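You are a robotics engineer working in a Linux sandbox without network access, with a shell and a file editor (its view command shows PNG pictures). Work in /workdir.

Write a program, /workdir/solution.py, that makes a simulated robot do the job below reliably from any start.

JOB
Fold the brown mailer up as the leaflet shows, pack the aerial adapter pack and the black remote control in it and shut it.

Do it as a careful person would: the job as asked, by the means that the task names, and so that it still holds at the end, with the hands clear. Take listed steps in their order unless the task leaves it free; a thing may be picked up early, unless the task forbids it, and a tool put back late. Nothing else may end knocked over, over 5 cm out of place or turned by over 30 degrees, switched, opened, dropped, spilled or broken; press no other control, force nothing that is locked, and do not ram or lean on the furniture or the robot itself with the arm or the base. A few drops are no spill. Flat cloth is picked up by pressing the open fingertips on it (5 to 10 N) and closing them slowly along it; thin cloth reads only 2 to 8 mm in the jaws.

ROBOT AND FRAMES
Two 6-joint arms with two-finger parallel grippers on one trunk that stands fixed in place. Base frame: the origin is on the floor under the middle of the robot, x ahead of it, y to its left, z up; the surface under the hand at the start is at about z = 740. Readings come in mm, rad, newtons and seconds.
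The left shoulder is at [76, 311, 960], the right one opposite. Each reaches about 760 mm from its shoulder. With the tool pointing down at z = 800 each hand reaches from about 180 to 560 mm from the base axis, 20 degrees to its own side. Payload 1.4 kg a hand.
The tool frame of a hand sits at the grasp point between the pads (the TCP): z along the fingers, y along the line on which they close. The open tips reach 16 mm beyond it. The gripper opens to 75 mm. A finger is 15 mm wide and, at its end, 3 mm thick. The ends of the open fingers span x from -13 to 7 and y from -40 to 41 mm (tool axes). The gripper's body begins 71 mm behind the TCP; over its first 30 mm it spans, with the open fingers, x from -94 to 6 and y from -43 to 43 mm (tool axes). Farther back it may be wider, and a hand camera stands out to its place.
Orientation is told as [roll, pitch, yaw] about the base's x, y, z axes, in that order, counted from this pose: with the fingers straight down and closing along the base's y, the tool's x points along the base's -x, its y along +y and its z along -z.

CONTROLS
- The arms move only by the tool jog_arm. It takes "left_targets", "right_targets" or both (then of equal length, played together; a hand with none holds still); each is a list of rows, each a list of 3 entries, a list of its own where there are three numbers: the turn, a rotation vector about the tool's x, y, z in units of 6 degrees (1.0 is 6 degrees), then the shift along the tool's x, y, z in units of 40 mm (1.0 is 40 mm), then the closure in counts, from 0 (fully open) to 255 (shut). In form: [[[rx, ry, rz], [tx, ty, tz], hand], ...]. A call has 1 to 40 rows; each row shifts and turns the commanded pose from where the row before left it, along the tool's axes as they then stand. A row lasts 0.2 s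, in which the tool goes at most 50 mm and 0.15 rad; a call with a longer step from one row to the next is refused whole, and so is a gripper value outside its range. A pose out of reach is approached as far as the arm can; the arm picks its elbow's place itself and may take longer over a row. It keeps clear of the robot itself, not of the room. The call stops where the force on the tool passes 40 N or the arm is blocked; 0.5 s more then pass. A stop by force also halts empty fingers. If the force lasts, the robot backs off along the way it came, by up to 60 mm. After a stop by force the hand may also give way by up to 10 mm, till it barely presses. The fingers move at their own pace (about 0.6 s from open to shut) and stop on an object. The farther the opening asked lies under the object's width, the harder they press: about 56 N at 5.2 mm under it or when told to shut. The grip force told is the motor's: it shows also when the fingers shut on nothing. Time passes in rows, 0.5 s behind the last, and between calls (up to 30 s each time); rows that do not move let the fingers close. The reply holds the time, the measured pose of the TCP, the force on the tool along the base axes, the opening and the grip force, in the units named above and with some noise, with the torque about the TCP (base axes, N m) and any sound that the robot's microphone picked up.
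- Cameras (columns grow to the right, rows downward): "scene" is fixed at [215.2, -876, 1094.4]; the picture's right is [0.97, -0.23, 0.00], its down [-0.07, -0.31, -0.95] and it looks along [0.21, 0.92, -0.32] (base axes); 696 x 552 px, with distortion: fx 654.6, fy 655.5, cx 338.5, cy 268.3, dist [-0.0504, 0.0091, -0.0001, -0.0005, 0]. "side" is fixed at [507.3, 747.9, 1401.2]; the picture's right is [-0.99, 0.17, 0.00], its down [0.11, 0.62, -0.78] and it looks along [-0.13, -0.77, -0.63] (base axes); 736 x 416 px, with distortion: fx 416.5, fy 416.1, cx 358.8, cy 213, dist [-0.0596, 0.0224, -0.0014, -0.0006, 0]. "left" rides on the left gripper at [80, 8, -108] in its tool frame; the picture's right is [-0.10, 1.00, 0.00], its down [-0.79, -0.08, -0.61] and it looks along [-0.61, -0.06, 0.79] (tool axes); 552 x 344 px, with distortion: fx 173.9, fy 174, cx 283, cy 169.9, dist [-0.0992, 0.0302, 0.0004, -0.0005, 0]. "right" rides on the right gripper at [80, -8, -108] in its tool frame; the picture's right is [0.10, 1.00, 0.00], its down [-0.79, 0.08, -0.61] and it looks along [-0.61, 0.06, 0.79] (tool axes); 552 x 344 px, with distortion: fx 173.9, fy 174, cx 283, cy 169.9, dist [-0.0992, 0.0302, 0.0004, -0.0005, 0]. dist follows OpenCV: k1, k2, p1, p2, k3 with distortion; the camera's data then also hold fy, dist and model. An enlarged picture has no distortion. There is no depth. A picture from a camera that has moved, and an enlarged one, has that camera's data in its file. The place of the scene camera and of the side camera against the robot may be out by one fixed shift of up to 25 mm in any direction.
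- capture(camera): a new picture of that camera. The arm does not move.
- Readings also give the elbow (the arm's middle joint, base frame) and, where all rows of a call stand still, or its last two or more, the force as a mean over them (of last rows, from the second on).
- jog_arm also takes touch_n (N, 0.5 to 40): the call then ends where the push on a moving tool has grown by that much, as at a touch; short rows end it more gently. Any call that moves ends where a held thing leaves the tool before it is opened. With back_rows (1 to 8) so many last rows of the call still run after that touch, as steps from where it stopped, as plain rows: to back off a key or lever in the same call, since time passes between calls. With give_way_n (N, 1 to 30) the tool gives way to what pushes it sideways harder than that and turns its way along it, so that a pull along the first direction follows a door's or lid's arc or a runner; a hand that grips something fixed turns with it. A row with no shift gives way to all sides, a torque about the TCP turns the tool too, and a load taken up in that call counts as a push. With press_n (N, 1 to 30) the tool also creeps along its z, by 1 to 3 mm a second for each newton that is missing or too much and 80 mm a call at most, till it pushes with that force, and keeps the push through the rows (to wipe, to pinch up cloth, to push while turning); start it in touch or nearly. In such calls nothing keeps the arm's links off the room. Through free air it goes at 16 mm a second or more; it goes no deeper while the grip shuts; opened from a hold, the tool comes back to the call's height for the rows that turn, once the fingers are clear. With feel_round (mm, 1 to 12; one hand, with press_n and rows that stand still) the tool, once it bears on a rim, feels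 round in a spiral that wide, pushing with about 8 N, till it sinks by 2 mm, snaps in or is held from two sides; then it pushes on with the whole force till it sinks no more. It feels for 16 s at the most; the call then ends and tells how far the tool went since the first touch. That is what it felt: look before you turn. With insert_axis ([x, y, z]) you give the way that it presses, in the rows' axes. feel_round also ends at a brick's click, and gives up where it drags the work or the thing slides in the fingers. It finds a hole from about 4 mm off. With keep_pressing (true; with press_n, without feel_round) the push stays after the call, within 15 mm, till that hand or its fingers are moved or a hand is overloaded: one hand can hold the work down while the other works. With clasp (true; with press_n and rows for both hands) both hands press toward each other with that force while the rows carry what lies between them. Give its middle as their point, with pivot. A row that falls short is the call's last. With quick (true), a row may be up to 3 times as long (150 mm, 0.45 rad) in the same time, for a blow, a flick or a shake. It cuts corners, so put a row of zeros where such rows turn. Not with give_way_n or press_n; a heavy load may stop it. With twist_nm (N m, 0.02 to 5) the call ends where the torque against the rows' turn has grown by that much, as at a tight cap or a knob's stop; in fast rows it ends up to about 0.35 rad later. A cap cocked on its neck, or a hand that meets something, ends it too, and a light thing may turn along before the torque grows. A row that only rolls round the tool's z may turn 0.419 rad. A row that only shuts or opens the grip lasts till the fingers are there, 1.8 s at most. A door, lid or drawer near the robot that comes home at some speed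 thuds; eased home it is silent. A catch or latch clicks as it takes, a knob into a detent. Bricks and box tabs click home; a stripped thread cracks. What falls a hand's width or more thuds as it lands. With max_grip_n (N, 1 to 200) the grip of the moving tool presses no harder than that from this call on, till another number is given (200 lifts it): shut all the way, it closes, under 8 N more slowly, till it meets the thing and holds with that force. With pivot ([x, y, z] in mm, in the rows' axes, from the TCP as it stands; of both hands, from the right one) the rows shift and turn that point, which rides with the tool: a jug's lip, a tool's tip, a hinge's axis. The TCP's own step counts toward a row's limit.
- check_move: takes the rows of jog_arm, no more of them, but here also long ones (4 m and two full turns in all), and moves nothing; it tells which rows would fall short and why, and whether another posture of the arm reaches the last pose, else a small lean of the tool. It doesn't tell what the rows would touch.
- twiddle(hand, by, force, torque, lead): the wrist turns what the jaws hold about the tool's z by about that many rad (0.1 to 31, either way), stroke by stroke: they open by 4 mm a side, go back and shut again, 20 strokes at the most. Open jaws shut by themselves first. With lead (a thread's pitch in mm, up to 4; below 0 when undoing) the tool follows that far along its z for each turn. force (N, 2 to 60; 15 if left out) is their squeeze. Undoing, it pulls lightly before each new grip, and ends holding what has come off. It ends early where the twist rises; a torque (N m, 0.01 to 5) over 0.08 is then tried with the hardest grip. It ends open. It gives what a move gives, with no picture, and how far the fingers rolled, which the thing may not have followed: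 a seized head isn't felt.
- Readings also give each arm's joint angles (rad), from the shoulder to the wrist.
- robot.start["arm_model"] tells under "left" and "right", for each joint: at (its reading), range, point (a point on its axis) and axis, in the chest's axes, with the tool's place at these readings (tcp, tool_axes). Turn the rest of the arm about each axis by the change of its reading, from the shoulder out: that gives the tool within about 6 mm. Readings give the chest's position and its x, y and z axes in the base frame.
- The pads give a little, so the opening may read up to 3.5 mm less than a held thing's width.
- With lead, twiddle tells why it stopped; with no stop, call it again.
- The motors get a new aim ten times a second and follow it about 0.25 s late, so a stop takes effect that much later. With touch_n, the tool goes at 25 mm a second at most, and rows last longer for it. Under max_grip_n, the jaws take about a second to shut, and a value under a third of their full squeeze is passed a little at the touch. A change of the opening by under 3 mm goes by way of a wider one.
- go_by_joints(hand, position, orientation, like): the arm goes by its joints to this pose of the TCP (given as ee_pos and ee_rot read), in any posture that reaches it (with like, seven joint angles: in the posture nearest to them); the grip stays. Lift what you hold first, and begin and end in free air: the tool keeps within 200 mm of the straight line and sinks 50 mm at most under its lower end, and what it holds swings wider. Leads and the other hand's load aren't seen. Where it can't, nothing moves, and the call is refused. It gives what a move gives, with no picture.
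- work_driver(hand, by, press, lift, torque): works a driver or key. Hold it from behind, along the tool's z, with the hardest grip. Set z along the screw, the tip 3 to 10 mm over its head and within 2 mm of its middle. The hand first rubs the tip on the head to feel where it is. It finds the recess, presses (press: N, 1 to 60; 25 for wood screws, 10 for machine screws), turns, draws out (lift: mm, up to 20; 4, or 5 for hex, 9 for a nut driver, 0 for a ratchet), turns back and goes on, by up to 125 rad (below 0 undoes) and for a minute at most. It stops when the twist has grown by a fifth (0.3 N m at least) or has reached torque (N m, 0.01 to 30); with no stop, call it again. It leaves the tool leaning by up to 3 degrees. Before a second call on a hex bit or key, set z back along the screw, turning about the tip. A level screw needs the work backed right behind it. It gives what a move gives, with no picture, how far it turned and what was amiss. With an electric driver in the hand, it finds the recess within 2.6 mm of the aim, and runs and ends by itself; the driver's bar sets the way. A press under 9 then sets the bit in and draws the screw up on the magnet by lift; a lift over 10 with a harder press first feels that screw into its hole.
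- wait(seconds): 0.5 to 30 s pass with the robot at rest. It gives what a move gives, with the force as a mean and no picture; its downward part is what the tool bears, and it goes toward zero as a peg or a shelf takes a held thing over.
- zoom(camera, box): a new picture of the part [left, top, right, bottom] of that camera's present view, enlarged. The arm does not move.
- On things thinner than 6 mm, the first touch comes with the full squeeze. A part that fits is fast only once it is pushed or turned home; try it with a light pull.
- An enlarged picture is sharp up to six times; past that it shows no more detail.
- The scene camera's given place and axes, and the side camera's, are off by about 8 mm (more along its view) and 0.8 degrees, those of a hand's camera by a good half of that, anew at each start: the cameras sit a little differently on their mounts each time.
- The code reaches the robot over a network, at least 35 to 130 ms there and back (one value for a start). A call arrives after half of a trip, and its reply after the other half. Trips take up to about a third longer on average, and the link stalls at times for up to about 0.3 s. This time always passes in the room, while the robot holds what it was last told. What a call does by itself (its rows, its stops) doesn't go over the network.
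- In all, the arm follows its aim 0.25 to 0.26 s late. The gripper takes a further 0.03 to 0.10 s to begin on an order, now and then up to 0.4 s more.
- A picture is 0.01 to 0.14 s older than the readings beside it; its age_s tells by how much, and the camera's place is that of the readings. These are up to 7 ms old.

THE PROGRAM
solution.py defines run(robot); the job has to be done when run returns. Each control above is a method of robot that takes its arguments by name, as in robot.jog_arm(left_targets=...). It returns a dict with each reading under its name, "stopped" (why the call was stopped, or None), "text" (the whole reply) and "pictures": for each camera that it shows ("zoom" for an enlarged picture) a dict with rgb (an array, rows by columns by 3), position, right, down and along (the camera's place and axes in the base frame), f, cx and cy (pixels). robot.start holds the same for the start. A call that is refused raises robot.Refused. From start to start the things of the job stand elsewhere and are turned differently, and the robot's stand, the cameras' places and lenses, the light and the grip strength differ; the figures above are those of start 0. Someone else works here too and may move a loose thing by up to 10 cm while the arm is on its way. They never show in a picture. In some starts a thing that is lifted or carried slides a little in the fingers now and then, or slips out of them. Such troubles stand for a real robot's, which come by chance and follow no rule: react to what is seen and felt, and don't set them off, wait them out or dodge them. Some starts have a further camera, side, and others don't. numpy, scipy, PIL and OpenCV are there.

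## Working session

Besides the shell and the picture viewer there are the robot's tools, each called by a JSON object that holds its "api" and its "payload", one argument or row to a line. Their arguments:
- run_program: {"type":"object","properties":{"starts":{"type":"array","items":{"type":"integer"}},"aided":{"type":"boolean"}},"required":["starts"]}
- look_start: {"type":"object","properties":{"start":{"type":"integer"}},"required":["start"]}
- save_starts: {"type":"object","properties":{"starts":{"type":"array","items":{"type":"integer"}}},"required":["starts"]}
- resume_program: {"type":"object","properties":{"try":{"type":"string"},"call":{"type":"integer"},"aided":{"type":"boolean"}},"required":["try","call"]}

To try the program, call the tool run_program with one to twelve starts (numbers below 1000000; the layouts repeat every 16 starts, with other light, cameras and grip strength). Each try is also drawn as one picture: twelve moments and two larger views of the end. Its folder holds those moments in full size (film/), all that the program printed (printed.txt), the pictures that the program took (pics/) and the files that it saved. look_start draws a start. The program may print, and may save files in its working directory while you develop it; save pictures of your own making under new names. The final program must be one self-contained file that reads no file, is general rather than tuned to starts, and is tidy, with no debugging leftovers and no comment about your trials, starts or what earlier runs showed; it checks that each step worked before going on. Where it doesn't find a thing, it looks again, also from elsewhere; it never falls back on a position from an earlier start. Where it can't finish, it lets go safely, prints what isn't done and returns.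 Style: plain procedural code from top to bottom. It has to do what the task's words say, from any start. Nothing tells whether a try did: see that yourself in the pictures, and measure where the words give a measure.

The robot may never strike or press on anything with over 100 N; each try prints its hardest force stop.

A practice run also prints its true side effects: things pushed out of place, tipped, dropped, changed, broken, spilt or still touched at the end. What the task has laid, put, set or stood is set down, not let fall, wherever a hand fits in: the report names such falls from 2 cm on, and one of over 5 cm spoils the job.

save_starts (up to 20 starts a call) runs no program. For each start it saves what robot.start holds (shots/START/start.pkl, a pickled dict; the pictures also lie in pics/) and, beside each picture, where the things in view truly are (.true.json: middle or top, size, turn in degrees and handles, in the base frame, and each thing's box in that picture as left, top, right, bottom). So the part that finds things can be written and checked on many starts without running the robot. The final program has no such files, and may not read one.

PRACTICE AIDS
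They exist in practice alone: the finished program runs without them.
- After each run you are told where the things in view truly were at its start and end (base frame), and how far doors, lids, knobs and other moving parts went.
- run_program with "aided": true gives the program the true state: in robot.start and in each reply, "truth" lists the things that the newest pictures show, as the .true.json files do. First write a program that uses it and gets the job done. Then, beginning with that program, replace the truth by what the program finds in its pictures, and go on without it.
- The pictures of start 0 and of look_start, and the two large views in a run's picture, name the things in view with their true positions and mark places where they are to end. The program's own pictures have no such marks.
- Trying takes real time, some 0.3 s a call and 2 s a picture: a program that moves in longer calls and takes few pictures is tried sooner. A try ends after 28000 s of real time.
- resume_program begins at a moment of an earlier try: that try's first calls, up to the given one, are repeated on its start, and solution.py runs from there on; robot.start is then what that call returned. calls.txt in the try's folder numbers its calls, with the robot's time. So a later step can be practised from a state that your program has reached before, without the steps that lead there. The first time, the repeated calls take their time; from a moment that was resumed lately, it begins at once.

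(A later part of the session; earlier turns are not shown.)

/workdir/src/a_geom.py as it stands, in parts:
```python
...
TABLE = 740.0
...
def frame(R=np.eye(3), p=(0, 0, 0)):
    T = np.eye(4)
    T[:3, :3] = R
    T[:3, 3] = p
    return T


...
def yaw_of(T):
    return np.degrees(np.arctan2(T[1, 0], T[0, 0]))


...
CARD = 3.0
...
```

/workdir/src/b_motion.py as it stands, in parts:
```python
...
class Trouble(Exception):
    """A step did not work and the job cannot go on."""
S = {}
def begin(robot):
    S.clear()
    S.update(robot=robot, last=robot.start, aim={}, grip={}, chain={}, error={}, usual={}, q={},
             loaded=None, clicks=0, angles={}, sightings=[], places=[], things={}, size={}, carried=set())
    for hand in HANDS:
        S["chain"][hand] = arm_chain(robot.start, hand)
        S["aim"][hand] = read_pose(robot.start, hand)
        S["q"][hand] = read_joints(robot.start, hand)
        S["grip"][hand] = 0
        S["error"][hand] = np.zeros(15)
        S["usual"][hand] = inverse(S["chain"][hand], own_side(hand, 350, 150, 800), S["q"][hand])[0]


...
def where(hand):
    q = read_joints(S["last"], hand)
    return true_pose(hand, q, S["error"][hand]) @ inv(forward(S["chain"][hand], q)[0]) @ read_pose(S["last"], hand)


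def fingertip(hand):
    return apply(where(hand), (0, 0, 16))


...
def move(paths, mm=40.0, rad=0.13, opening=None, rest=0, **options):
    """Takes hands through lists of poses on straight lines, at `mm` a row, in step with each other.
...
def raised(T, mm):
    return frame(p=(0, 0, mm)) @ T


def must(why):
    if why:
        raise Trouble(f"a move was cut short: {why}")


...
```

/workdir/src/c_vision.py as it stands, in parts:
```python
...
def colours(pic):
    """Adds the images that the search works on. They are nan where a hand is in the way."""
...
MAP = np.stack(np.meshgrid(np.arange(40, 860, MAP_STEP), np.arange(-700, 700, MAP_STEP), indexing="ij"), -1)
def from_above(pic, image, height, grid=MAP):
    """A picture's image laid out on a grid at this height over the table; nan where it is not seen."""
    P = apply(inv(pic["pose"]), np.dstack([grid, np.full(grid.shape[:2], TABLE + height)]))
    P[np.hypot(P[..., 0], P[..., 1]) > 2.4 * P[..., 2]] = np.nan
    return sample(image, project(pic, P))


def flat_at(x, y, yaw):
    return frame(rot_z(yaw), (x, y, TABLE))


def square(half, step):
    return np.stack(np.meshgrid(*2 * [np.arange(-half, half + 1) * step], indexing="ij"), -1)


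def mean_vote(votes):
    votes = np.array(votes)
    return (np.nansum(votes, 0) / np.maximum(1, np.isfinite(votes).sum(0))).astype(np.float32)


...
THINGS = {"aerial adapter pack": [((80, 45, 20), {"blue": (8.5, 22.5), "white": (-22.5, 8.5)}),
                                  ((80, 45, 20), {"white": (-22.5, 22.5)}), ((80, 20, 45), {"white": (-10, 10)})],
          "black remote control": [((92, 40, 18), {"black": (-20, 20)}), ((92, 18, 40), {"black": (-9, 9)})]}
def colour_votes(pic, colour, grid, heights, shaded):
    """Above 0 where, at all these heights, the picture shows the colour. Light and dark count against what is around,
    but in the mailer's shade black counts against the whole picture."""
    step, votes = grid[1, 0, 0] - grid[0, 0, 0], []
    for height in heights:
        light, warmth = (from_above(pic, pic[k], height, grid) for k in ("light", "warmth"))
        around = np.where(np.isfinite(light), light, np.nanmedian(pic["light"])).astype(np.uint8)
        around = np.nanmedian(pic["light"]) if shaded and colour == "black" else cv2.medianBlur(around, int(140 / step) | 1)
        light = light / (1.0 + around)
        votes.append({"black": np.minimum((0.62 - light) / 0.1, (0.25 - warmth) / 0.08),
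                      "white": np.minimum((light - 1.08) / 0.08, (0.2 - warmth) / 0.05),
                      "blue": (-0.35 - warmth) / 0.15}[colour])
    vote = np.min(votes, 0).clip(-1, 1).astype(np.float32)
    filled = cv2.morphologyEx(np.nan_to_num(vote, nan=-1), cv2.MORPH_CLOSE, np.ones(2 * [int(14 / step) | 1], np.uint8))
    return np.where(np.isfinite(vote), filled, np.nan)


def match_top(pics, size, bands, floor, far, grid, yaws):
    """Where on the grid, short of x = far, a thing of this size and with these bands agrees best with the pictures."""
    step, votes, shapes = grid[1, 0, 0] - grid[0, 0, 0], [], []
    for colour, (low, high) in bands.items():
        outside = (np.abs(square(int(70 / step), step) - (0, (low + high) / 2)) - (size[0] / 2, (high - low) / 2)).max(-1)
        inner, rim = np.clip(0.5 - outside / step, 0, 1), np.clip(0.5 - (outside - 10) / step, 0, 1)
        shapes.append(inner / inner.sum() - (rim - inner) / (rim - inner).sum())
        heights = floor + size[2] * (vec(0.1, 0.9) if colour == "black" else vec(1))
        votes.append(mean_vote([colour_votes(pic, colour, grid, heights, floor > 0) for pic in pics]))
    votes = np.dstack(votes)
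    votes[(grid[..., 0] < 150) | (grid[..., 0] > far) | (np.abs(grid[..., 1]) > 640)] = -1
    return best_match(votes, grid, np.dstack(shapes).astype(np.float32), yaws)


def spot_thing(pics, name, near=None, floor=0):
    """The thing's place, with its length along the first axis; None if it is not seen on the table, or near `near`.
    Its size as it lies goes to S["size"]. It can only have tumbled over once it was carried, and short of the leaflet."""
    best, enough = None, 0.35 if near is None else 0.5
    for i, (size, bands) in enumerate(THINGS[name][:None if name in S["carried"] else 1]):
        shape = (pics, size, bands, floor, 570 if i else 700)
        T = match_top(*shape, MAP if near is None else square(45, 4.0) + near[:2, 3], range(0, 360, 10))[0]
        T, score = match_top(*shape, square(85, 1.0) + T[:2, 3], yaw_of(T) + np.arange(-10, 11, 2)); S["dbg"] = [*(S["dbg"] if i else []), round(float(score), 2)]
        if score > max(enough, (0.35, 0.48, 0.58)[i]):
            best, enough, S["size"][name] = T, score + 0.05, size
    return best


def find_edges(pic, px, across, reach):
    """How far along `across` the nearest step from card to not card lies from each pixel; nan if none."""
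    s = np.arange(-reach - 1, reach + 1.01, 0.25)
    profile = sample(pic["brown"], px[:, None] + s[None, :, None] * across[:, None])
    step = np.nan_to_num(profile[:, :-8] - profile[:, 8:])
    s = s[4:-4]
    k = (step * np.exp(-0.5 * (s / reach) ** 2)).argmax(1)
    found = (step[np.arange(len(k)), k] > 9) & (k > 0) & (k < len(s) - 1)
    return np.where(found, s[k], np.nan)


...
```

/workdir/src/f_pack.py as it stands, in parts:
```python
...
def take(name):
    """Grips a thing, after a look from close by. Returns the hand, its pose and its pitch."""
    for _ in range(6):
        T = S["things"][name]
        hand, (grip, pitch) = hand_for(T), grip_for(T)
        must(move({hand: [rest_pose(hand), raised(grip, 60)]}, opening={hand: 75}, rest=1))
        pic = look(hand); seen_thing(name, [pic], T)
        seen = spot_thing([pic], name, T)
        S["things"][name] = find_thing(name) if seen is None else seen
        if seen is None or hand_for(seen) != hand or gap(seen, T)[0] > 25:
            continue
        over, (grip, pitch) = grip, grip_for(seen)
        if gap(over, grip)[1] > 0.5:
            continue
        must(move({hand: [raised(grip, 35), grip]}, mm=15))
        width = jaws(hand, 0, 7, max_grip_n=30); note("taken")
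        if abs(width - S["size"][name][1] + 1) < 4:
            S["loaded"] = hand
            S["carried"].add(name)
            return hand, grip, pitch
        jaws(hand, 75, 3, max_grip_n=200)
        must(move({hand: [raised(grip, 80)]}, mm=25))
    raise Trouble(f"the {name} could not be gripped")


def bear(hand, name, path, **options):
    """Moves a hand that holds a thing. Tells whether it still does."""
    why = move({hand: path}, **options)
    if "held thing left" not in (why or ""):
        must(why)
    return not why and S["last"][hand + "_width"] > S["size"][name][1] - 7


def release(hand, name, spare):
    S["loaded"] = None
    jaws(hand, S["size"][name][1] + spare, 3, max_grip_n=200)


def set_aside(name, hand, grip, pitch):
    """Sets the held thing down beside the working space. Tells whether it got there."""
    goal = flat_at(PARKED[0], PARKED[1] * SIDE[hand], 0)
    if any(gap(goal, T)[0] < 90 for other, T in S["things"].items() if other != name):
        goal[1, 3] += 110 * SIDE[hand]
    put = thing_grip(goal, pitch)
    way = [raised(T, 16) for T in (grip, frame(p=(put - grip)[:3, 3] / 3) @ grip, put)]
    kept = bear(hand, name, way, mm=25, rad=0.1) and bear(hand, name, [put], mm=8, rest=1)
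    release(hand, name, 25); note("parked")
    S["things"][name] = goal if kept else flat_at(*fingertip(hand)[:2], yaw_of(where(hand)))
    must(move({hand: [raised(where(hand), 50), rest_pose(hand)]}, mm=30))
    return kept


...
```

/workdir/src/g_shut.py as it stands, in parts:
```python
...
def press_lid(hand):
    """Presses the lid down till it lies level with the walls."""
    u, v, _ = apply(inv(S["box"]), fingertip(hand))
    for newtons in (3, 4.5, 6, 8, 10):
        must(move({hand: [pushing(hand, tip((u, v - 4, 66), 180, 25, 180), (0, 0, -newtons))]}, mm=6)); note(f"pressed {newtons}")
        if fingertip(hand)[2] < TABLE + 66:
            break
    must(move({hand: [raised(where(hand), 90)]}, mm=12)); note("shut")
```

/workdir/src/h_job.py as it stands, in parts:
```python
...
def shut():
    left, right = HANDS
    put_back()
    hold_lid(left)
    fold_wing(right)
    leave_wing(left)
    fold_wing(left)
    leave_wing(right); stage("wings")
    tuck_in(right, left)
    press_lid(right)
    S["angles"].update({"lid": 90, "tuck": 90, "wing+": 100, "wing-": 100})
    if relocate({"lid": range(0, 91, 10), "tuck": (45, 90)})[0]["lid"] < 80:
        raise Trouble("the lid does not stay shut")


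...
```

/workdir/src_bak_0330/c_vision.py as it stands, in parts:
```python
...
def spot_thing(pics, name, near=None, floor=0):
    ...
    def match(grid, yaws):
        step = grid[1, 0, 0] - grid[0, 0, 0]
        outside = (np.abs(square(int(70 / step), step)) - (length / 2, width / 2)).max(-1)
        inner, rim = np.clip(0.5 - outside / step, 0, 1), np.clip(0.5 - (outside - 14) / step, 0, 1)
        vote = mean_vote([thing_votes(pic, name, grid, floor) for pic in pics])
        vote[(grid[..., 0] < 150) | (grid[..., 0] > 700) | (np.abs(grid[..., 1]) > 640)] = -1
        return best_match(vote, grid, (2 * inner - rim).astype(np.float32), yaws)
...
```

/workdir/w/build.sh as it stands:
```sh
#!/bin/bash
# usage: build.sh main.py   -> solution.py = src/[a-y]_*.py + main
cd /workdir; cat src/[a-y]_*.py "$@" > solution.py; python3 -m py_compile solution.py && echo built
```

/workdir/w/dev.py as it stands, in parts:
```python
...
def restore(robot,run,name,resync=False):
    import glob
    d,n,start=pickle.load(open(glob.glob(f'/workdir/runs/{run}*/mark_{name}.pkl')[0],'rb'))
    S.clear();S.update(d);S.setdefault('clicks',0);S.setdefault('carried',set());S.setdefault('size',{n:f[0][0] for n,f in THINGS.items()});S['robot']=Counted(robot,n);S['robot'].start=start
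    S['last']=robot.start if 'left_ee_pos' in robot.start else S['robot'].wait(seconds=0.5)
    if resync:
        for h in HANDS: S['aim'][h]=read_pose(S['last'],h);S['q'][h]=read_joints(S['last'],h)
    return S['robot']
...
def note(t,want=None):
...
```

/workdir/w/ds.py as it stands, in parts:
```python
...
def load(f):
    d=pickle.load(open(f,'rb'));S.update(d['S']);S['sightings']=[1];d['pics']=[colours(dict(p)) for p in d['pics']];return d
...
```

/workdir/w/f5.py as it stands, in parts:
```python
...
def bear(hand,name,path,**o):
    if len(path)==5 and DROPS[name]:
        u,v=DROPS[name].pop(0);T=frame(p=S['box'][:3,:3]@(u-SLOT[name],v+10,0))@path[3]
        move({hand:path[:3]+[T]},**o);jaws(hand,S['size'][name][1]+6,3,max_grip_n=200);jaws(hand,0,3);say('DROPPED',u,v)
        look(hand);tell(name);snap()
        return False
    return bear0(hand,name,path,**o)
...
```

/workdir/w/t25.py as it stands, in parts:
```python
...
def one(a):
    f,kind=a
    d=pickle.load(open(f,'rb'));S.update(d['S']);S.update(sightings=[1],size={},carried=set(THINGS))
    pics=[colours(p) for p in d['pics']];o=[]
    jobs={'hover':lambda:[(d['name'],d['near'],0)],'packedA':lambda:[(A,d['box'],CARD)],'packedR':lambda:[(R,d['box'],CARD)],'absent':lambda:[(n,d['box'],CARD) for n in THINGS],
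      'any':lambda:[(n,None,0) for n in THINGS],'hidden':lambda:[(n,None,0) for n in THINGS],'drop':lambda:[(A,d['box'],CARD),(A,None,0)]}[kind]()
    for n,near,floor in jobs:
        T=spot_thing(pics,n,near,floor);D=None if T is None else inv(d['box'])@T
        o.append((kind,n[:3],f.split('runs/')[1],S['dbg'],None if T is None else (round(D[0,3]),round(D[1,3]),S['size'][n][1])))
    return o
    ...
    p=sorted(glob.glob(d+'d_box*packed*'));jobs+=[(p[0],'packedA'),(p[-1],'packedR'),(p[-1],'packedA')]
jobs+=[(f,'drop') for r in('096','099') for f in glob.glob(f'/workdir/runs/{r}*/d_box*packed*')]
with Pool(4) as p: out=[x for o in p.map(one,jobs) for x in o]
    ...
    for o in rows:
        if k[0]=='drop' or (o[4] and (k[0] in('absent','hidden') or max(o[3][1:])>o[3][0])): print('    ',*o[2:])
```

{"api": "resume_program", "payload": {
  "try": "094_start32",
  "call": 192,
  "aided": true
}}

```text
start 32: the program ran to its end; ended at 656 s after 105 calls; force stops 0; side effects: kit adapter was dropped, not set down; kit remote was dropped, not set down; aerial adapter pack was let fall 6 cm into its place; black remote control was let fall 7 cm into its place; picture: runs/101_start32/film.png
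truly, at the start (base frame, mm): brown mailer middle [388.0, 44.0, 741.0], turned 121.0 degrees; aerial adapter pack middle [436.0, -421.0, 750.0], turned 39.0 degrees; brown mailer inside top [385.0, 42.0, 743.0], turned 121.0 degrees; black remote control middle [423.0, 341.0, 749.0], turned -9.0 degrees; brown mailer right outer wall middle [324.0, 151.0, 741.0], turned to -0.0 degrees (shut 90.0, open 0.0); brown mailer right wall top middle [306.0, 181.0, 741.0], turned to 0.0 degrees (shut 90.0, open 0.0); brown mailer right back ear middle [255.0, 98.0, 741.0], turned to 0.0 degrees (shut 90.0, open 0.0); brown mailer right inner wall middle [289.0, 211.0, 741.0], turned to 0.0 degrees (shut 90.0, open 0.0); brown mailer right front ear middle [404.0, 187.0, 741.0], turned to -0.0 degrees (shut 90.0, open 0.0); brown mailer back wall middle [313.0, -1.0, 741.0], turned to -0.0 degrees (shut 90.0, open 0.0); brown mailer right lid wing middle [184.0, 45.0, 741.0], turned to 0.0 degrees (shut 90.0, open 0.0); brown mailer front wall middle [464.0, 89.0, 741.0], turned to 0.0 degrees (shut 90.0, open 0.0); brown mailer lid middle [238.0, -45.0, 741.0], turned to -0.0 degrees (shut 90.0, open 0.0); brown mailer left back ear middle [373.0, -99.0, 741.0], turned to 0.0 degrees (shut 90.0, open 0.0); brown mailer left outer wall middle [452.0, -63.0, 741.0], turned to -0.0 degrees (shut 90.0, open 0.0); brown mailer left front ear middle [522.0, -10.0, 741.0], turned to -0.0 degrees (shut 90.0, open 0.0)
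truly, at the end (base frame, mm): brown mailer middle [441.0, 25.0, 741.0], turned -81.0 degrees; aerial adapter pack middle [441.0, -6.0, 765.0], turned 9.0 degrees; brown mailer inside top [445.0, 26.0, 743.0], turned -81.0 degrees; black remote control middle [437.0, 56.0, 752.0], turned -81.0 degrees; brown mailer left wall top middle [426.0, 115.0, 805.0], turned to 89.8 degrees (shut 90.0, open 0.0); brown mailer left outer wall middle [426.0, 118.0, 773.0], turned to 89.5 degrees (shut 90.0, open 0.0); brown mailer left front ear middle [392.0, 109.0, 774.0], turned to 89.5 degrees (shut 90.0, open 0.0); brown mailer left inner wall middle [427.0, 111.0, 774.0], turned to 89.5 degrees (shut 90.0, open 0.0); brown mailer left lid wing middle [432.0, 102.0, 780.0], turned to 103.3 degrees (shut 90.0, open 0.0); brown mailer left back ear middle [458.0, 120.0, 772.0], turned to 89.5 degrees (shut 90.0, open 0.0); brown mailer right wall top middle [455.0, -64.0, 805.0], turned to 89.3 degrees (shut 90.0, open 0.0); brown mailer right front ear middle [421.0, -69.0, 774.0], turned to 89.5 degrees (shut 90.0, open 0.0); brown mailer right outer wall middle [455.0, -67.0, 773.0], turned to 89.5 degrees (shut 90.0, open 0.0); brown mailer right inner wall middle [454.0, -60.0, 774.0], turned to 90.0 degrees (shut 90.0, open 0.0); brown mailer right lid wing middle [457.0, -50.0, 780.0], turned to 103.2 degrees (shut 90.0, open 0.0); brown mailer lid middle [444.0, 26.0, 802.0], turned to 94.0 degrees (shut 90.0, open 0.0)
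truly, parts that move: brown mailer right outer wall turns from 90 (shut) to 0 (open) degrees: -0 at the start, -0 to 90.2 on the way, 89.5 at the end; brown mailer right wall top turns from 90 (shut) to 0 (open) degrees: 0 at the start, 0 to 94.7 on the way, 89.3 at the end; brown mailer right back ear turns from 90 (shut) to 0 (open) degrees: 0 at the start, -72.9 to 172 on the way, 89.5 at the end; brown mailer right inner wall turns from 90 (shut) to 0 (open) degrees: 0 at the start, 0 to 106.4 on the way, 90 at the end; brown mailer right front ear turns from 90 (shut) to 0 (open) degrees: -0 at the start, -28.5 to 172 on the way, 89.5 at the end; brown mailer back wall turns from 90 (shut) to 0 (open) degrees: -0 at the start, -0.1 to 159.7 on the way, 88.4 at the end; brown mailer right lid wing turns from 90 (shut) to 0 (open) degrees: 0 at the start, 0 to 172 on the way, 103.2 at the end; brown mailer front wall turns from 90 (shut) to 0 (open) degrees: 0 at the start, 0 to 149.4 on the way, 84.1 at the end
```

```bash
cd /workdir && grep -E "DROPPED|TELL|PACKED|EXC|nudged|on thing|DONE|stop:|^around|^retaken|^reset" runs/101*/log.txt | cut -c1-130
```

```text
DROPPED 62 -11
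TELL aerial at 64,-12,-4 z25 tilt90
PACKED aerial [0.15, 0.31, 0.81] 60,-7,-5
TELL aerial at 61,-7,-4 z25 tilt90
PACKED? False at 60,-7
around t=486 R[63 -1 40]F[1 0 2]w33g0 off0,-1,1,z0,t0 
retaken t=488 R[65 -3 38]F[0 0 1]w19g27 off0,-1,1,z0,t0 
reset t=491 R[33 4 38]F[1 0 1]w19g27 off0,-1,1,z0,t0 
PACKED aerial [0.21, 0.29, 0.78] 32,-1,0
TELL aerial at 33,1,-1 z25 tilt90
PACKED? True at 32,-1
DROPPED -42 -11
TELL black  at -47,-8,0 z12 tilt0
PACKED black  [0.57, 0.4] -47,-2,-0
TELL black  at -47,-7,-0 z12 tilt0
PACKED? True at -47,-2
around t=527 L[-40  2 19]F[1 1 2]w53g0 off-4,-1,-1,z0,t0 
retaken t=530 L[-45 -3 13]F[-1 0 1]w39g27 off-5,-2,-1,z0,t0 
reset t=532 L[-33  3 13]F[-1 -1 1]w39g27 off-5,-5,-1,z0,t0 
PACKED black  [0.74, 0.42] -30,3,1
TELL black  at -31,4,0 z12 tilt0
PACKED? True at -30,3
DONE
TELL aerial at 30,-3,0 z25 tilt90
TELL black  at -32,2,0 z12 tilt0
```

```bash
cd /workdir && python3 - <<'E'
p='src/g_shut.py';s=open(p).read()
s=s.replace('''        if fingertip(hand)[2] < TABLE + 66:
            break
    must(move({hand: [raised(where(hand), 90)]}, mm=12)); note("shut")''','''        height = fingertip(hand)[2] - TABLE
        if height < 67.5:
            break
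    must(move({hand: [raised(where(hand), 90)]}, mm=12)); note("shut")
    if height > 73:
        raise Trouble("the lid does not go right down")''')
open(p,'w').write(s)
p='src/h_job.py';s=open(p).read()
s=s.replace('[0]["lid"] < 80:','[0]["lid"] < 75:')
open(p,'w').write(s)
E
sed -i "1s/.*/DROPS={'aerial adapter pack':[(98,-13),(108,-13)],'black remote control':[(-92,-13),(-76,-12)]}/" w/f5.py; w/build.sh w/dev.py w/f5.py
```

```text
built
```

{"api": "resume_program", "payload": {
  "try": "094_start32",
  "call": 192,
  "aided": true
}}

```text
start 32: the program ran to its end; ended at 490 s after 29 calls; force stops 0; side effects: kit adapter was dropped, not set down; aerial adapter pack was let fall 9 cm into its place; picture: runs/102_start32/film.png
truly, at the start (base frame, mm): brown mailer middle [388.0, 44.0, 741.0], turned 121.0 degrees; aerial adapter pack middle [436.0, -421.0, 750.0], turned 39.0 degrees; brown mailer inside top [385.0, 42.0, 743.0], turned 121.0 degrees; black remote control middle [423.0, 341.0, 749.0], turned -9.0 degrees; brown mailer right outer wall middle [324.0, 151.0, 741.0], turned to -0.0 degrees (shut 90.0, open 0.0); brown mailer right wall top middle [306.0, 181.0, 741.0], turned to 0.0 degrees (shut 90.0, open 0.0); brown mailer right back ear middle [255.0, 98.0, 741.0], turned to 0.0 degrees (shut 90.0, open 0.0); brown mailer right inner wall middle [289.0, 211.0, 741.0], turned to 0.0 degrees (shut 90.0, open 0.0); brown mailer right front ear middle [404.0, 187.0, 741.0], turned to -0.0 degrees (shut 90.0, open 0.0); brown mailer back wall middle [313.0, -1.0, 741.0], turned to -0.0 degrees (shut 90.0, open 0.0); brown mailer right lid wing middle [184.0, 45.0, 741.0], turned to 0.0 degrees (shut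 90.0, open 0.0); brown mailer front wall middle [464.0, 89.0, 741.0], turned to 0.0 degrees (shut 90.0, open 0.0); brown mailer lid middle [238.0, -45.0, 741.0], turned to -0.0 degrees (shut 90.0, open 0.0); brown mailer left back ear middle [373.0, -99.0, 741.0], turned to 0.0 degrees (shut 90.0, open 0.0); brown mailer left outer wall middle [452.0, -63.0, 741.0], turned to -0.0 degrees (shut 90.0, open 0.0); brown mailer left front ear middle [522.0, -10.0, 741.0], turned to -0.0 degrees (shut 90.0, open 0.0)
truly, at the end (base frame, mm): brown mailer middle [404.0, 2.0, 741.0], turned -91.0 degrees; aerial adapter pack middle [396.0, -127.0, 750.0], turned -1.0 degrees; brown mailer inside top [408.0, 2.0, 743.0], turned -91.0 degrees; black remote control middle [401.0, 426.0, 749.0], turned -89.0 degrees; brown mailer left lid wing middle [468.0, 106.0, 860.0], turned to 0.1 degrees (shut 90.0, open 0.0); brown mailer right lid wing middle [466.0, -104.0, 860.0], turned to 0.8 degrees (shut 90.0, open 0.0); brown mailer left wall top middle [405.0, 92.0, 805.0], turned to 90.0 degrees (shut 90.0, open 0.0); brown mailer right wall top middle [403.0, -89.0, 805.0], turned to 89.4 degrees (shut 90.0, open 0.0); brown mailer left outer wall middle [405.0, 95.0, 773.0], turned to 89.5 degrees (shut 90.0, open 0.0); brown mailer left inner wall middle [405.0, 88.0, 774.0], turned to 89.3 degrees (shut 90.0, open 0.0); brown mailer right outer wall middle [403.0, -92.0, 773.0], turned to 89.5 degrees (shut 90.0, open 0.0); brown mailer left back ear middle [438.0, 91.0, 773.0], turned to 89.5 degrees (shut 90.0, open 0.0); brown mailer right inner wall middle [403.0, -85.0, 774.0], turned to 90.0 degrees (shut 90.0, open 0.0); brown mailer right back ear middle [436.0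, -89.0, 773.0], turned to 89.5 degrees (shut 90.0, open 0.0); brown mailer tuck flap middle [473.0, 1.0, 942.0], turned to 0.5 degrees (shut 90.0, open 0.0); brown mailer lid middle [467.0, 1.0, 859.0], turned to -2.2 degrees (shut 90.0, open 0.0)
truly, parts that move: brown mailer right outer wall turns from 90 (shut) to 0 (open) degrees: -0 at the start, -0 to 89.5 on the way, 89.5 at the end; brown mailer right wall top turns from 90 (shut) to 0 (open) degrees: 0 at the start, 0 to 89.4 on the way, 89.4 at the end; brown mailer right back ear turns from 90 (shut) to 0 (open) degrees: 0 at the start, 0 to 89.5 on the way, 89.5 at the end; brown mailer right inner wall turns from 90 (shut) to 0 (open) degrees: 0 at the start, 0 to 90 on the way, 90 at the end; brown mailer right front ear turns from 90 (shut) to 0 (open) degrees: -0 at the start, -0 to 89.5 on the way, 89.5 at the end; brown mailer back wall turns from 90 (shut) to 0 (open) degrees: -0 at the start, -0 to 88 on the way, 88 at the end; brown mailer right lid wing turns from 90 (shut) to 0 (open) degrees: 0 at the start, 0 to 0.8 on the way, 0.8 at the end; brown mailer front wall turns from 90 (shut) to 0 (open) degrees: 0 at the start, 0 to 89.3 on the way, 89.3 at the end
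```

```bash
cd /workdir && grep -E "DROPPED|TELL|PACKED|EXC|nudged|DONE|stop:|^taken|^retaken|^reset|^pressed" runs/102*/log.txt | cut -c1-130
```

```text
taken t=466 L[-212 -26 168]F[0 -1 0]w0g43 R[435 -12 10]F[0 -1 0]w44g27 off2,-3,-0,z0,t0 back=88 backE-=90 front=89 inner-=89 lid=-
DROPPED 98 -13
TELL aerial at 131,-10,-0 z10 tilt180
PACKED aerial [0.15, 0.43, 0.35] None
TELL aerial at 128,-5,0 z10 tilt180
PACKED? False at 527,-233
EXC Trouble('a thing to be packed lies out of reach') ['pack:hand, grip, pitch = take(name)', 'take:hand, (grip, pitch) = hand_for
TELL aerial at 128,-5,0 z10 tilt180
TELL black  at -425,-11,2 z9 tilt0
```

```bash
cd /workdir && cat > w/t27.py <<'E'
import pickle,sys,glob
from PIL import Image
for f in sorted(glob.glob('/workdir/src/[a-y]_*.py')): exec(open(f).read())
A,R=THINGS
f=sorted(glob.glob(f'/workdir/runs/{sys.argv[1]}*/d_box*packed*'))[int(sys.argv[2])]
d=pickle.load(open(f,'rb'));S.update(d['S']);S.update(sightings=[1],size={},carried=set(THINGS))
pics=[colours(p) for p in d['pics']]
print(spot_thing(pics,A),S['dbg'])
g=square(130,1.0)+d['box'][:2,3]+(0,-90)
rows=[]
for p in pics:
    im=np.nan_to_num(from_above(p,p['rgb'].astype('f4'),20,g));v=np.nan_to_num(colour_votes(p,'white',g,[20],False))
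    rows.append(np.hstack([cv2.resize(p['rgb'],(419,261)),im,np.dstack(3*[127+127*v])]))
Image.fromarray(np.vstack(rows).astype('u1')).save('/workdir/w/m.png')
E
python3 w/t27.py 102 0
```

```text
None [0.23, 0.43, 0.36]
```

View /workdir/w/m.png

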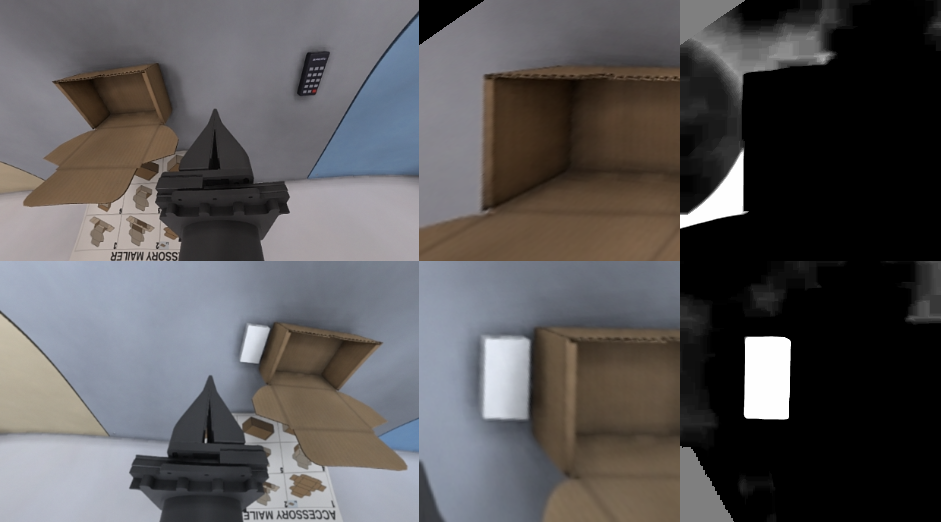

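```bash
cd /workdir && python3 - <<'E'
p='src/c_vision.py';s=open(p).read()
s=s.replace('''    but in the mailer's shade black counts against the whole picture."""''','''    but in the mailer's shade black counts against the whole picture. Outside it, card hides what lies behind."""''')
s=s.replace('''        light = light / (1.0 + around)
''','''        light = np.where(shaded | (warmth < 0.3), light / (1.0 + around), np.nan)
''')
s=s.replace('''"blue": (-0.35 - warmth) / 0.15}[colour])''','''"blue": np.minimum((-0.35 - warmth) / 0.15, light + 1)}[colour])''')
s=s.replace("def match_top(pics, size, bands, floor, far, grid, yaws):","def match_top(pics, size, bands, floor, grid, yaws):")
s=s.replace("Where on the grid, short of x = far, a thing","Where on the grid a thing")
s=s.replace("(grid[..., 0] > far)","(grid[..., 0] > 700)")
a=s.index('def spot_thing');b=s.index('def find_edges')
s=s[:a]+'''def spot_thing(pics, name, near=None, floor=0):
    """The thing's place, with its length along the first axis; None if it is not seen on the table, or near `near`.
    Its size as it lies goes to S["size"]. One that has slipped may have tumbled over, near its last place."""
    best, enough = None, 0.35 if near is None else 0.5
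    for i, (size, bands) in enumerate(THINGS[name] if name in S["slipped"] else THINGS[name][:1]):
        near = S["things"][name] if i and near is None else near
        T = match_top(pics, size, bands, floor, MAP if near is None else square(45, 4.0) + near[:2, 3], range(0, 360, 10))[0]
        T, score = match_top(pics, size, bands, floor, square(85, 1.0) + T[:2, 3], yaw_of(T) + np.arange(-10, 11, 2)); S["dbg"] = [*(S["dbg"] if i else []), round(float(score), 2)]
        if score > max(enough, 0.6 if i else 0):
            best, enough, S["size"][name] = T, score + 0.05, size
    return best


'''+s[b:]
open(p,'w').write(s)
p='src/b_motion.py';s=open(p).read()
s=s.replace("carried=set()","slipped=set()");open(p,'w').write(s)
p='w/dev.py';s=open(p).read()
s=s.replace("'carried',set()","'slipped',set()");open(p,'w').write(s)
p='src/f_pack.py';s=open(p).read()
s=s.replace('''            S["carried"].add(name)
''','')
s=s.replace('''    return not why and S["last"][hand + "_width"] > S["size"][name][1] - 7
''','''    if not why and S["last"][hand + "_width"] > S["size"][name][1] - 7:
        return True
    S["slipped"].add(name)
    return False
''')
s=s.replace('''def release(hand, name, spare):
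    S["loaded"] = None
''','''def release(hand, name, spare):
    S["loaded"], S["things"][name] = None, flat_at(*fingertip(hand)[:2], yaw_of(where(hand)))
''')
s=s.replace('''    S["things"][name] = goal if kept else flat_at(*fingertip(hand)[:2], yaw_of(where(hand)))
''','''    S["things"][name] = goal if kept else S["things"][name]
''')
open(p,'w').write(s)
p='w/f5.py';s=open(p).read()
s=s.replace("        return False","        S['slipped'].add(name);return False");open(p,'w').write(s)
p='w/t25.py';s=open(p).read()
s=s.replace("carried=set(THINGS))","slipped=set(THINGS),things={n:d['box']@frame(p=(60*s,0,0)) for n,s in zip(THINGS,(1,-1))})").replace("('096','099')","('096','099','102')")
s=s.replace("(o[4] and (k[0] in('absent','hidden') or max(o[3][1:])>o[3][0]))","(o[4] and (k[0] in('absent','hidden') or o[4][2]<30))")
s=s.replace("jobs+=[(f,'drop')","jobs+=[(f,'dropR') for f in sorted(glob.glob('/workdir/runs/100*/d_box*packed*'))[-3:-1]]+[(f,'drop')").replace("'drop':lambda","'dropR':lambda:[(R,d['box'],CARD),(R,None,0)],'drop':lambda").replace("k[0]=='drop'","k[0][:4]=='drop'")
open(p,'w').write(s)
E
time python3 w/t25.py 2>&1 | cut -c1-130 | head -60
```

```text
('absent', 'aer') 22 min [0.12 0.21 0.25] max [0.21 0.51 0.52] margin -0.39 found 0
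('absent', 'bla') 22 min [0.2  0.27] max [0.36 0.45] margin -0.11 found 0
('any', 'aer') 44 min [0.56 0.21 0.2 ] max [0.85 0.39 0.68] margin 0.12 found 44
('any', 'bla') 44 min [0.58 0.23] max [0.94 0.42] margin 0.28 found 44
('drop', 'aer') 6 min [0.15 0.3  0.29] max [0.38 0.83 0.8 ] margin -0.64 found 4
     096_start32/d_box_13_packed.pkl [0.15, 0.53, 0.36] None
     096_start32/d_box_13_packed.pkl [0.31, 0.82, 0.33] (134, -41, 45)
     099_start32/d_box_13_packed.pkl [0.16, 0.3, 0.8] (55, -13, 20)
     099_start32/d_box_13_packed.pkl [0.38, 0.52, 0.69] (55, -12, 20)
     102_start32/d_box_13_packed.pkl [0.15, 0.44, 0.35] None
     102_start32/d_box_13_packed.pkl [0.31, 0.83, 0.29] (133, -11, 45)
('dropR', 'bla') 4 min [0.33 0.37] max [0.85 0.44] margin -0.06 found 2
     100_start32/d_box_22_packed.pkl [0.33, 0.39] None
     100_start32/d_box_22_packed.pkl [0.41, 0.44] (-111, -41, 40)
     100_start32/d_box_23_packed.pkl [0.33, 0.39] None
     100_start32/d_box_23_packed.pkl [0.85, 0.37] (-209, -18, 40)
('hidden', 'aer') 22 min [0.18 0.21 0.25] max [0.34 0.61 0.66] margin -0.34 found 2
     086_start16/d_box_17_shut.pkl [0.32, 0.6, 0.66] (-133, 198, 20)
     094_start32/d_box_17_shut.pkl [0.32, 0.61, 0.65] (-92, 168, 45)
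('hidden', 'bla') 22 min [0.32 0.27] max [0.42 0.59] margin -0.17 found 14
     086_start16/d_box_17_shut.pkl [0.35, 0.33] (-71, 229, 40)
     086_start19/d_box_18_shut.pkl [0.37, 0.47] (-119, -29, 40)
     086_start22/d_box_19_shut.pkl [0.36, 0.33] (130, 231, 40)
     086_start25/d_box_18_shut.pkl [0.35, 0.27] (-184, 55, 40)
     086_start27/d_box_17_shut.pkl [0.42, 0.59] (-115, -3, 40)
     086_start45/d_box_20_shut.pkl [0.36, 0.31] (-167, 57, 40)
     086_start47/d_box_17_shut.pkl [0.35, 0.31] (-181, 53, 40)
     094_start32/d_box_17_shut.pkl [0.36, 0.3] (-178, 51, 40)
     094_start34/d_box_17_shut.pkl [0.36, 0.33] (-175, 50, 40)
     094_start36/d_box_17_shut.pkl [0.35, 0.31] (-167, 56, 40)
     094_start38/d_box_17_shut.pkl [0.35, 0.32] (132, 231, 40)
     094_start40/d_box_17_shut.pkl [0.39, 0.52] (-118, -9, 40)
     094_start41/d_box_17_shut.pkl [0.36, 0.29] (-179, 49, 40)
     094_start42/d_box_19_shut.pkl [0.37, 0.32] (-173, 51, 40)
('hover', 'aer') 40 min [0.76 0.73 0.55] max [0.88 0.85 0.73] margin -0.06 found 40
('hover', 'bla') 52 min [0.7  0.39] max [0.95 0.56] margin 0.27 found 52
('packedA', 'aer') 44 min [0.66 0.79 0.3 ] max [0.8  0.89 0.58] margin -0.2 found 44
('packedR', 'bla') 22 min [0.61 0.27] max [0.76 0.46] margin 0.21 found 22
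real	0m40.805s
user	1m15.623s
sys	0m3.461s
```

```bash
cd /workdir && sed -i "s/carried=set(THINGS))/slipped=set(),things={})/; s/spot_thing(pics,A)/spot_thing(pics,R)/; s/(0,-90)/(0,90)/; s/'white',g,\[20\]/'black',g,[2,16]/" w/t27.py && python3 w/t27.py 100 -3
```

```text
[[-6.97564737e-02 -9.97564050e-01  0.00000000e+00  3.53000000e+02]
 [ 9.97564050e-01 -6.97564737e-02  0.00000000e+00  1.16000000e+02]
 [ 0.00000000e+00  0.00000000e+00  1.00000000e+00  7.40000000e+02]
 [ 0.00000000e+00  0.00000000e+00  0.00000000e+00  1.00000000e+00]] [0.41]
```

View /workdir/w/m.png

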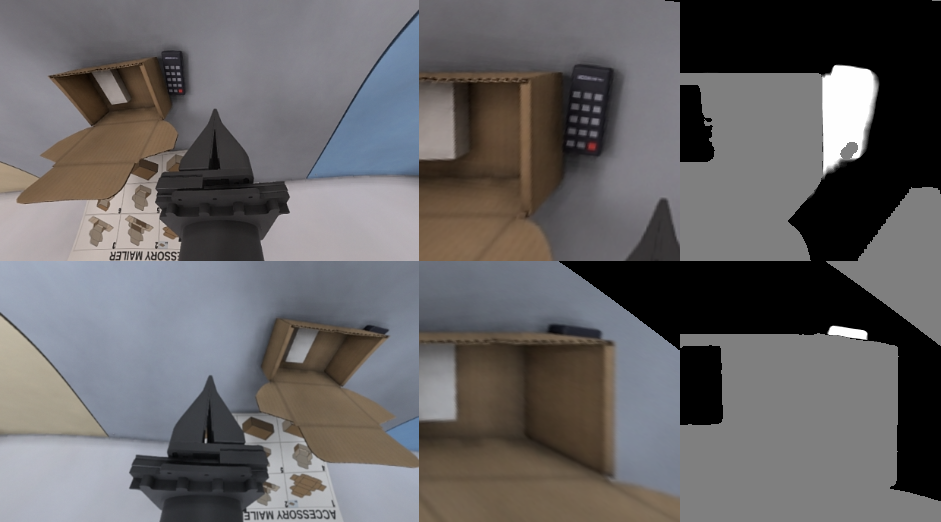

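```bash
cd /workdir && cat >> w/t27.py <<'E'
size,bands=THINGS[R][0]
print(match_top(pics,size,bands,0,MAP,range(0,360,10)))
T,s=match_top(pics,size,bands,0,square(85,1.0)+(385,127),range(-15,15,2));print(T[:2,3],yaw_of(T),s)
v=[np.nan_to_num(colour_votes(p,'black',MAP,[2,16],False))[50:120,160:250] for p in pics]
Image.fromarray(cv2.resize((127+127*np.hstack(v)).astype('u1'),None,fx=5,fy=5,interpolation=0)).save('/workdir/w/m.png')
E
python3 w/t27.py 100 -3 | tail -6
```

```text
 [ 0.00000000e+00  0.00000000e+00  0.00000000e+00  1.00000000e+00]] [0.41]
(array([[ 6.123234e-17, -1.000000e+00,  0.000000e+00,  3.520000e+02],
       [ 1.000000e+00,  6.123234e-17,  0.000000e+00,  1.160000e+02],
       [ 0.000000e+00,  0.000000e+00,  1.000000e+00,  7.400000e+02],
       [ 0.000000e+00,  0.000000e+00,  0.000000e+00,  1.000000e+00]]), np.float32(0.47424835))
[376. 132.] -7.0 0.5956478
```

View /workdir/w/m.png

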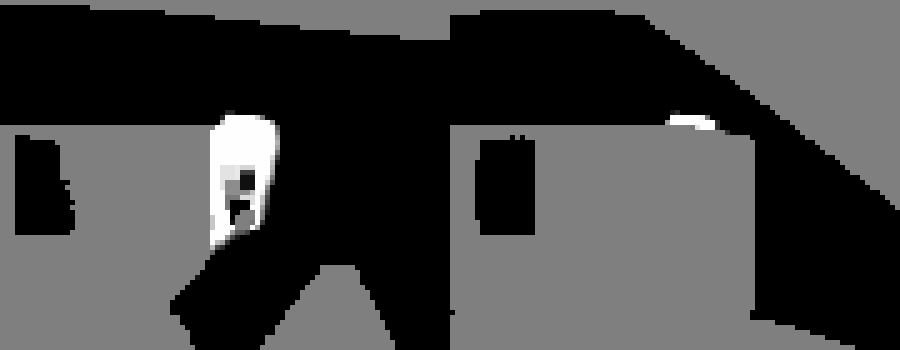

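```bash
cd /workdir && python3 - <<'E'
p='src/c_vision.py';s=open(p).read()
s=s.replace(''' Outside it, card hides what lies behind."""''','"""')
s=s.replace("light = np.where(shaded | (warmth < 0.3), light / (1.0 + around), np.nan)","light = light / (1.0 + around)")
s=s.replace('"blue": np.minimum((-0.35 - warmth) / 0.15, light + 1)}','"blue": (-0.35 - warmth) / 0.15}')
s=s.replace("int(14 / step) | 1","max(5, int(14 / step) | 1)")
s=s.replace('''agrees best with the pictures."""
    step, votes, shapes = grid[1, 0, 0] - grid[0, 0, 0], [], []
''','''agrees best with the pictures.
    On the table, a picture that shows card does not count where another one sees past the mailer."""
    step, votes, shapes = grid[1, 0, 0] - grid[0, 0, 0], [], []
    clear = np.array([from_above(pic, pic["warmth"], size[2], grid) < 0.3 for pic in pics])
    blocked = ~clear & clear.any(0) & (floor == 0)
''')
s=s.replace("votes.append(mean_vote([colour_votes(pic, colour, grid, heights, floor > 0) for pic in pics]))","votes.append(mean_vote(np.where(blocked, np.nan, [colour_votes(pic, colour, grid, heights, floor > 0) for pic in pics])))")
open(p,'w').write(s)
E
time python3 w/t25.py 2>&1 | cut -c1-130 | head -60
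```

```text
('absent', 'aer') 22 min [0.12 0.21 0.25] max [0.21 0.51 0.52] margin -0.39 found 0
('absent', 'bla') 22 min [0.2  0.27] max [0.36 0.45] margin -0.11 found 0
('any', 'aer') 44 min [0.56 0.11 0.13] max [0.85 0.51 0.69] margin 0.01 found 44
('any', 'bla') 44 min [0.57 0.05] max [0.97 0.66] margin -0.07 found 44
     094_start42/d_survey_01_.pkl [0.59, 0.66] (-32, 193, 18)
('drop', 'aer') 6 min [0.15 0.3  0.35] max [0.38 0.91 0.86] margin -0.64 found 4
     096_start32/d_box_13_packed.pkl [0.15, 0.53, 0.36] None
     096_start32/d_box_13_packed.pkl [0.32, 0.87, 0.41] (134, -41, 45)
     099_start32/d_box_13_packed.pkl [0.16, 0.3, 0.8] (55, -13, 20)
     099_start32/d_box_13_packed.pkl [0.38, 0.54, 0.86] (55, -12, 20)
     102_start32/d_box_13_packed.pkl [0.15, 0.44, 0.35] None
     102_start32/d_box_13_packed.pkl [0.32, 0.91, 0.36] (133, -11, 45)
('dropR', 'bla') 4 min [0.34 0.39] max [0.86 0.65] margin -0.05 found 2
     100_start32/d_box_22_packed.pkl [0.34, 0.39] None
     100_start32/d_box_22_packed.pkl [0.71, 0.65] (-122, -17, 40)
     100_start32/d_box_23_packed.pkl [0.34, 0.39] None
     100_start32/d_box_23_packed.pkl [0.86, 0.39] (-209, -18, 40)
('hidden', 'aer') 22 min [0.18 0.12 0.05] max [0.34 0.61 0.74] margin -0.45 found 5
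     086_start16/d_box_17_shut.pkl [0.31, 0.61, 0.48] (-93, 168, 45)
     086_start25/d_box_18_shut.pkl [0.29, 0.47, 0.74] (216, 187, 20)
     086_start47/d_box_17_shut.pkl [0.32, 0.51, 0.67] (219, 192, 20)
     094_start32/d_box_17_shut.pkl [0.32, 0.61, 0.49] (-92, 168, 45)
     094_start41/d_box_17_shut.pkl [0.32, 0.4, 0.67] (217, 188, 20)
('hidden', 'bla') 22 min [0.26 0.05] max [0.52 0.77] margin -0.25 found 4
     086_start19/d_box_18_shut.pkl [0.48, 0.66] (-129, -23, 18)
     086_start22/d_box_19_shut.pkl [0.38, 0.49] (-123, -10, 40)
     086_start27/d_box_17_shut.pkl [0.52, 0.77] (-124, -12, 18)
     094_start40/d_box_17_shut.pkl [0.48, 0.71] (-128, -10, 18)
('hover', 'aer') 40 min [0.76 0.73 0.55] max [0.88 0.85 0.73] margin -0.06 found 40
('hover', 'bla') 52 min [0.73 0.35] max [0.97 0.56] margin 0.28 found 52
('packedA', 'aer') 44 min [0.66 0.79 0.3 ] max [0.8  0.89 0.58] margin -0.2 found 44
('packedR', 'bla') 22 min [0.61 0.27] max [0.76 0.46] margin 0.21 found 22
real	0m42.162s
user	1m18.816s
sys	0m3.984s
```

```bash
cd /workdir && sed -i 's/T, score + 0.05, size/T, score + 0.15, size/' src/c_vision.py && w/build.sh w/dev.py w/f5.py
```

```text
built
```

{"api": "resume_program", "payload": {
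  "try": "094_start32",
  "call": 192,
  "aided": true
}}

```text
start 32: the program ran to its end; ended at 798 s after 195 calls; force stops 0; side effects: none; picture: runs/103_start32/film.png
truly, at the start (base frame, mm): brown mailer middle [388.0, 44.0, 741.0], turned 121.0 degrees; aerial adapter pack middle [436.0, -421.0, 750.0], turned 39.0 degrees; brown mailer inside top [385.0, 42.0, 743.0], turned 121.0 degrees; black remote control middle [423.0, 341.0, 749.0], turned -9.0 degrees; brown mailer right outer wall middle [324.0, 151.0, 741.0], turned to -0.0 degrees (shut 90.0, open 0.0); brown mailer right wall top middle [306.0, 181.0, 741.0], turned to 0.0 degrees (shut 90.0, open 0.0); brown mailer right back ear middle [255.0, 98.0, 741.0], turned to 0.0 degrees (shut 90.0, open 0.0); brown mailer right inner wall middle [289.0, 211.0, 741.0], turned to 0.0 degrees (shut 90.0, open 0.0); brown mailer right front ear middle [404.0, 187.0, 741.0], turned to -0.0 degrees (shut 90.0, open 0.0); brown mailer back wall middle [313.0, -1.0, 741.0], turned to -0.0 degrees (shut 90.0, open 0.0); brown mailer right lid wing middle [184.0, 45.0, 741.0], turned to 0.0 degrees (shut 90.0, open 0.0); brown mailer front wall middle [464.0, 89.0, 741.0], turned to 0.0 degrees (shut 90.0, open 0.0); brown mailer lid middle [238.0, -45.0, 741.0], turned to -0.0 degrees (shut 90.0, open 0.0); brown mailer left back ear middle [373.0, -99.0, 741.0], turned to 0.0 degrees (shut 90.0, open 0.0); brown mailer left outer wall middle [452.0, -63.0, 741.0], turned to -0.0 degrees (shut 90.0, open 0.0); brown mailer left front ear middle [522.0, -10.0, 741.0], turned to -0.0 degrees (shut 90.0, open 0.0)
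truly, at the end (base frame, mm): brown mailer middle [442.0, 31.0, 741.0], turned -83.0 degrees; black remote control middle [439.0, 63.0, 763.0], turned 104.0 degrees; brown mailer left wall top middle [431.0, 120.0, 804.0], turned to 92.9 degrees (shut 90.0, open 0.0); brown mailer left outer wall middle [431.0, 123.0, 773.0], turned to 89.6 degrees (shut 90.0, open 0.0); brown mailer left lid wing middle [438.0, 91.0, 796.0], turned to 157.9 degrees (shut 90.0, open 0.0); brown mailer left inner wall middle [431.0, 116.0, 773.0], turned to 86.5 degrees (shut 90.0, open 0.0); brown mailer left back ear middle [463.0, 124.0, 772.0], turned to 89.5 degrees (shut 90.0, open 0.0); brown mailer right wall top middle [453.0, -59.0, 805.0], turned to 89.2 degrees (shut 90.0, open 0.0); brown mailer right outer wall middle [453.0, -62.0, 773.0], turned to 89.5 degrees (shut 90.0, open 0.0); brown mailer lid middle [445.0, 31.0, 805.0], turned to 91.7 degrees (shut 90.0, open 0.0); brown mailer right inner wall middle [452.0, -55.0, 774.0], turned to 90.2 degrees (shut 90.0, open 0.0); brown mailer right lid wing middle [454.0, -45.0, 782.0], turned to 103.2 degrees (shut 90.0, open 0.0); brown mailer tuck flap middle [390.0, 24.0, 777.0], turned to 87.5 degrees (shut 90.0, open 0.0); brown mailer right back ear middle [485.0, -55.0, 772.0], turned to 89.5 degrees (shut 90.0, open 0.0); brown mailer front wall middle [385.0, 24.0, 773.0], turned to 88.2 degrees (shut 90.0, open 0.0); brown mailer back wall middle [499.0, 38.0, 773.0], turned to 88.2 degrees (shut 90.0, open 0.0)
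truly, parts that move: brown mailer right outer wall turns from 90 (shut) to 0 (open) degrees: -0 at the start, -0 to 89.5 on the way, 89.5 at the end; brown mailer right wall top turns from 90 (shut) to 0 (open) degrees: 0 at the start, 0 to 89.4 on the way, 89.2 at the end; brown mailer right back ear turns from 90 (shut) to 0 (open) degrees: 0 at the start, 0 to 89.5 on the way, 89.5 at the end; brown mailer right inner wall turns from 90 (shut) to 0 (open) degrees: 0 at the start, 0 to 90.2 on the way, 90.2 at the end; brown mailer right front ear turns from 90 (shut) to 0 (open) degrees: -0 at the start, -0 to 89.5 on the way, 89.5 at the end; brown mailer back wall turns from 90 (shut) to 0 (open) degrees: -0 at the start, -0 to 88.2 on the way, 88.2 at the end; brown mailer right lid wing turns from 90 (shut) to 0 (open) degrees: 0 at the start, 0 to 172 on the way, 103.2 at the end; brown mailer front wall turns from 90 (shut) to 0 (open) degrees: 0 at the start, 0 to 89.3 on the way, 88.2 at the end
```

```bash
cd /workdir && grep -E "DROPPED|TELL|PACKED|EXC|nudged|DONE|stop:|^taken|^retaken|^reset|^pressed" runs/103*/log.txt | cut -c1-110
```

```text
taken t=466 L[-212 -26 168]F[0 -1 0]w0g44 R[435 -11 11]F[0 0 1]w44g26 off2,-3,-0,z0,t0 back=88 backE-=90 front
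DROPPED 98 -13
PACKED aerial [0.15, 0.45, 0.32] None
PACKED? False at 132,-5
nudged t=489 R[215 -16 22]F[-2 0 7]w0g43 off-1,1,0,z0,t0 
PACKED aerial [0.18, 0.53, 0.32] None
PACKED? False at 205,-10
taken t=502 R[211 -15 11]F[0 0 2]w44g26 off-1,1,0,z0,t0 
DROPPED 108 -13
TELL aerial at 122,-13,-1 z22 tilt90
PACKED aerial [0.15, 0.29, 0.58] None
TELL aerial at 121,-13,-1 z22 tilt90
PACKED? False at 122,-13
nudged t=525 R[238 -54 25]F[-1 1 0]w0g38 off-1,0,0,z0,t0 
PACKED aerial [0.43, 0.51, 0.32] None
TELL aerial at 140,-18,-5 z10 tilt0
PACKED? False at 139,-19
nudged t=539 R[218 -18 22]F[-3 0 7]w0g38 off-1,1,0,z0,t0 
PACKED aerial [0.21, 0.52, 0.31] None
TELL aerial at 212,-9,-6 z10 tilt0
PACKED? False at 209,-11
taken t=552 R[215 -14 12]F[0 -1 0]w43g28 off-1,1,0,z0,t0 
PACKED aerial [0.73, 0.84, 0.32] 32,5,1
TELL aerial at 33,4,2 z13 tilt0
PACKED? True at 32,5
taken t=573 L[-425 -16  6]F[-1 -1 0]w39g26 R[221 -17 173]F[-1 -1 0]w0g28 off-1,0,0,z0,t0 
DROPPED -92 -13
TELL black  at -216,-12,-1 z9 tilt0
PACKED black  [0.31, 0.42] None
TELL black  at -215,-12,-1 z9 tilt0
PACKED? False at -215,-11
taken t=595 L[-216 -17  6]F[-1 -1 0]w39g27 off-1,0,0,z0,t0 
DROPPED -76 -12
TELL black  at -47,-4,19 z23 tilt90
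PACKED black  [0.31, 0.42] None
TELL black  at -47,-5,19 z23 tilt90
PACKED? False at -61,4
retaken t=618 L[-50 13 23]F[0 0 2]w17g28 off-5,26,-6,z0,t0 
reset t=618 off-5,26,-6,z0,t0 
PACKED black  [0.38, 0.47] None
TELL black  at -46,-0,-82 z23 tilt90
PACKED? False at -63,6
retaken t=636 L[-58 55 67]F[-3 -3 14]w0g43 off22,46,-7,z0,t0 inner-=86 top-=94
reset t=636 off22,46,-7,z0,t0 
PACKED black  [0.41, 0.67] -51,1,-3
TELL black  at -51,-2,-76 z23 tilt90
PACKED? True at -51,1
retaken t=652 L[-49 -3 30]F[1 0 0]w17g26 off-1,1,0,z0,t0 
reset t=655 L[-32 -1 31]F[0 0 0]w17g25 off-1,1,0,z0,t0 
PACKED black  [0.38, 0.52] None
TELL black  at -36,1,-87 z23 tilt90
PACKED? True at -38,6
pressed 3 t=791 R[25 -39 65]F[-2 2 3]w0g43 off-6,-7,7,z0,t0 lid=94 tuck=85 wing-=162
DONE
TELL black  at -34,2,7 z23 tilt90
```

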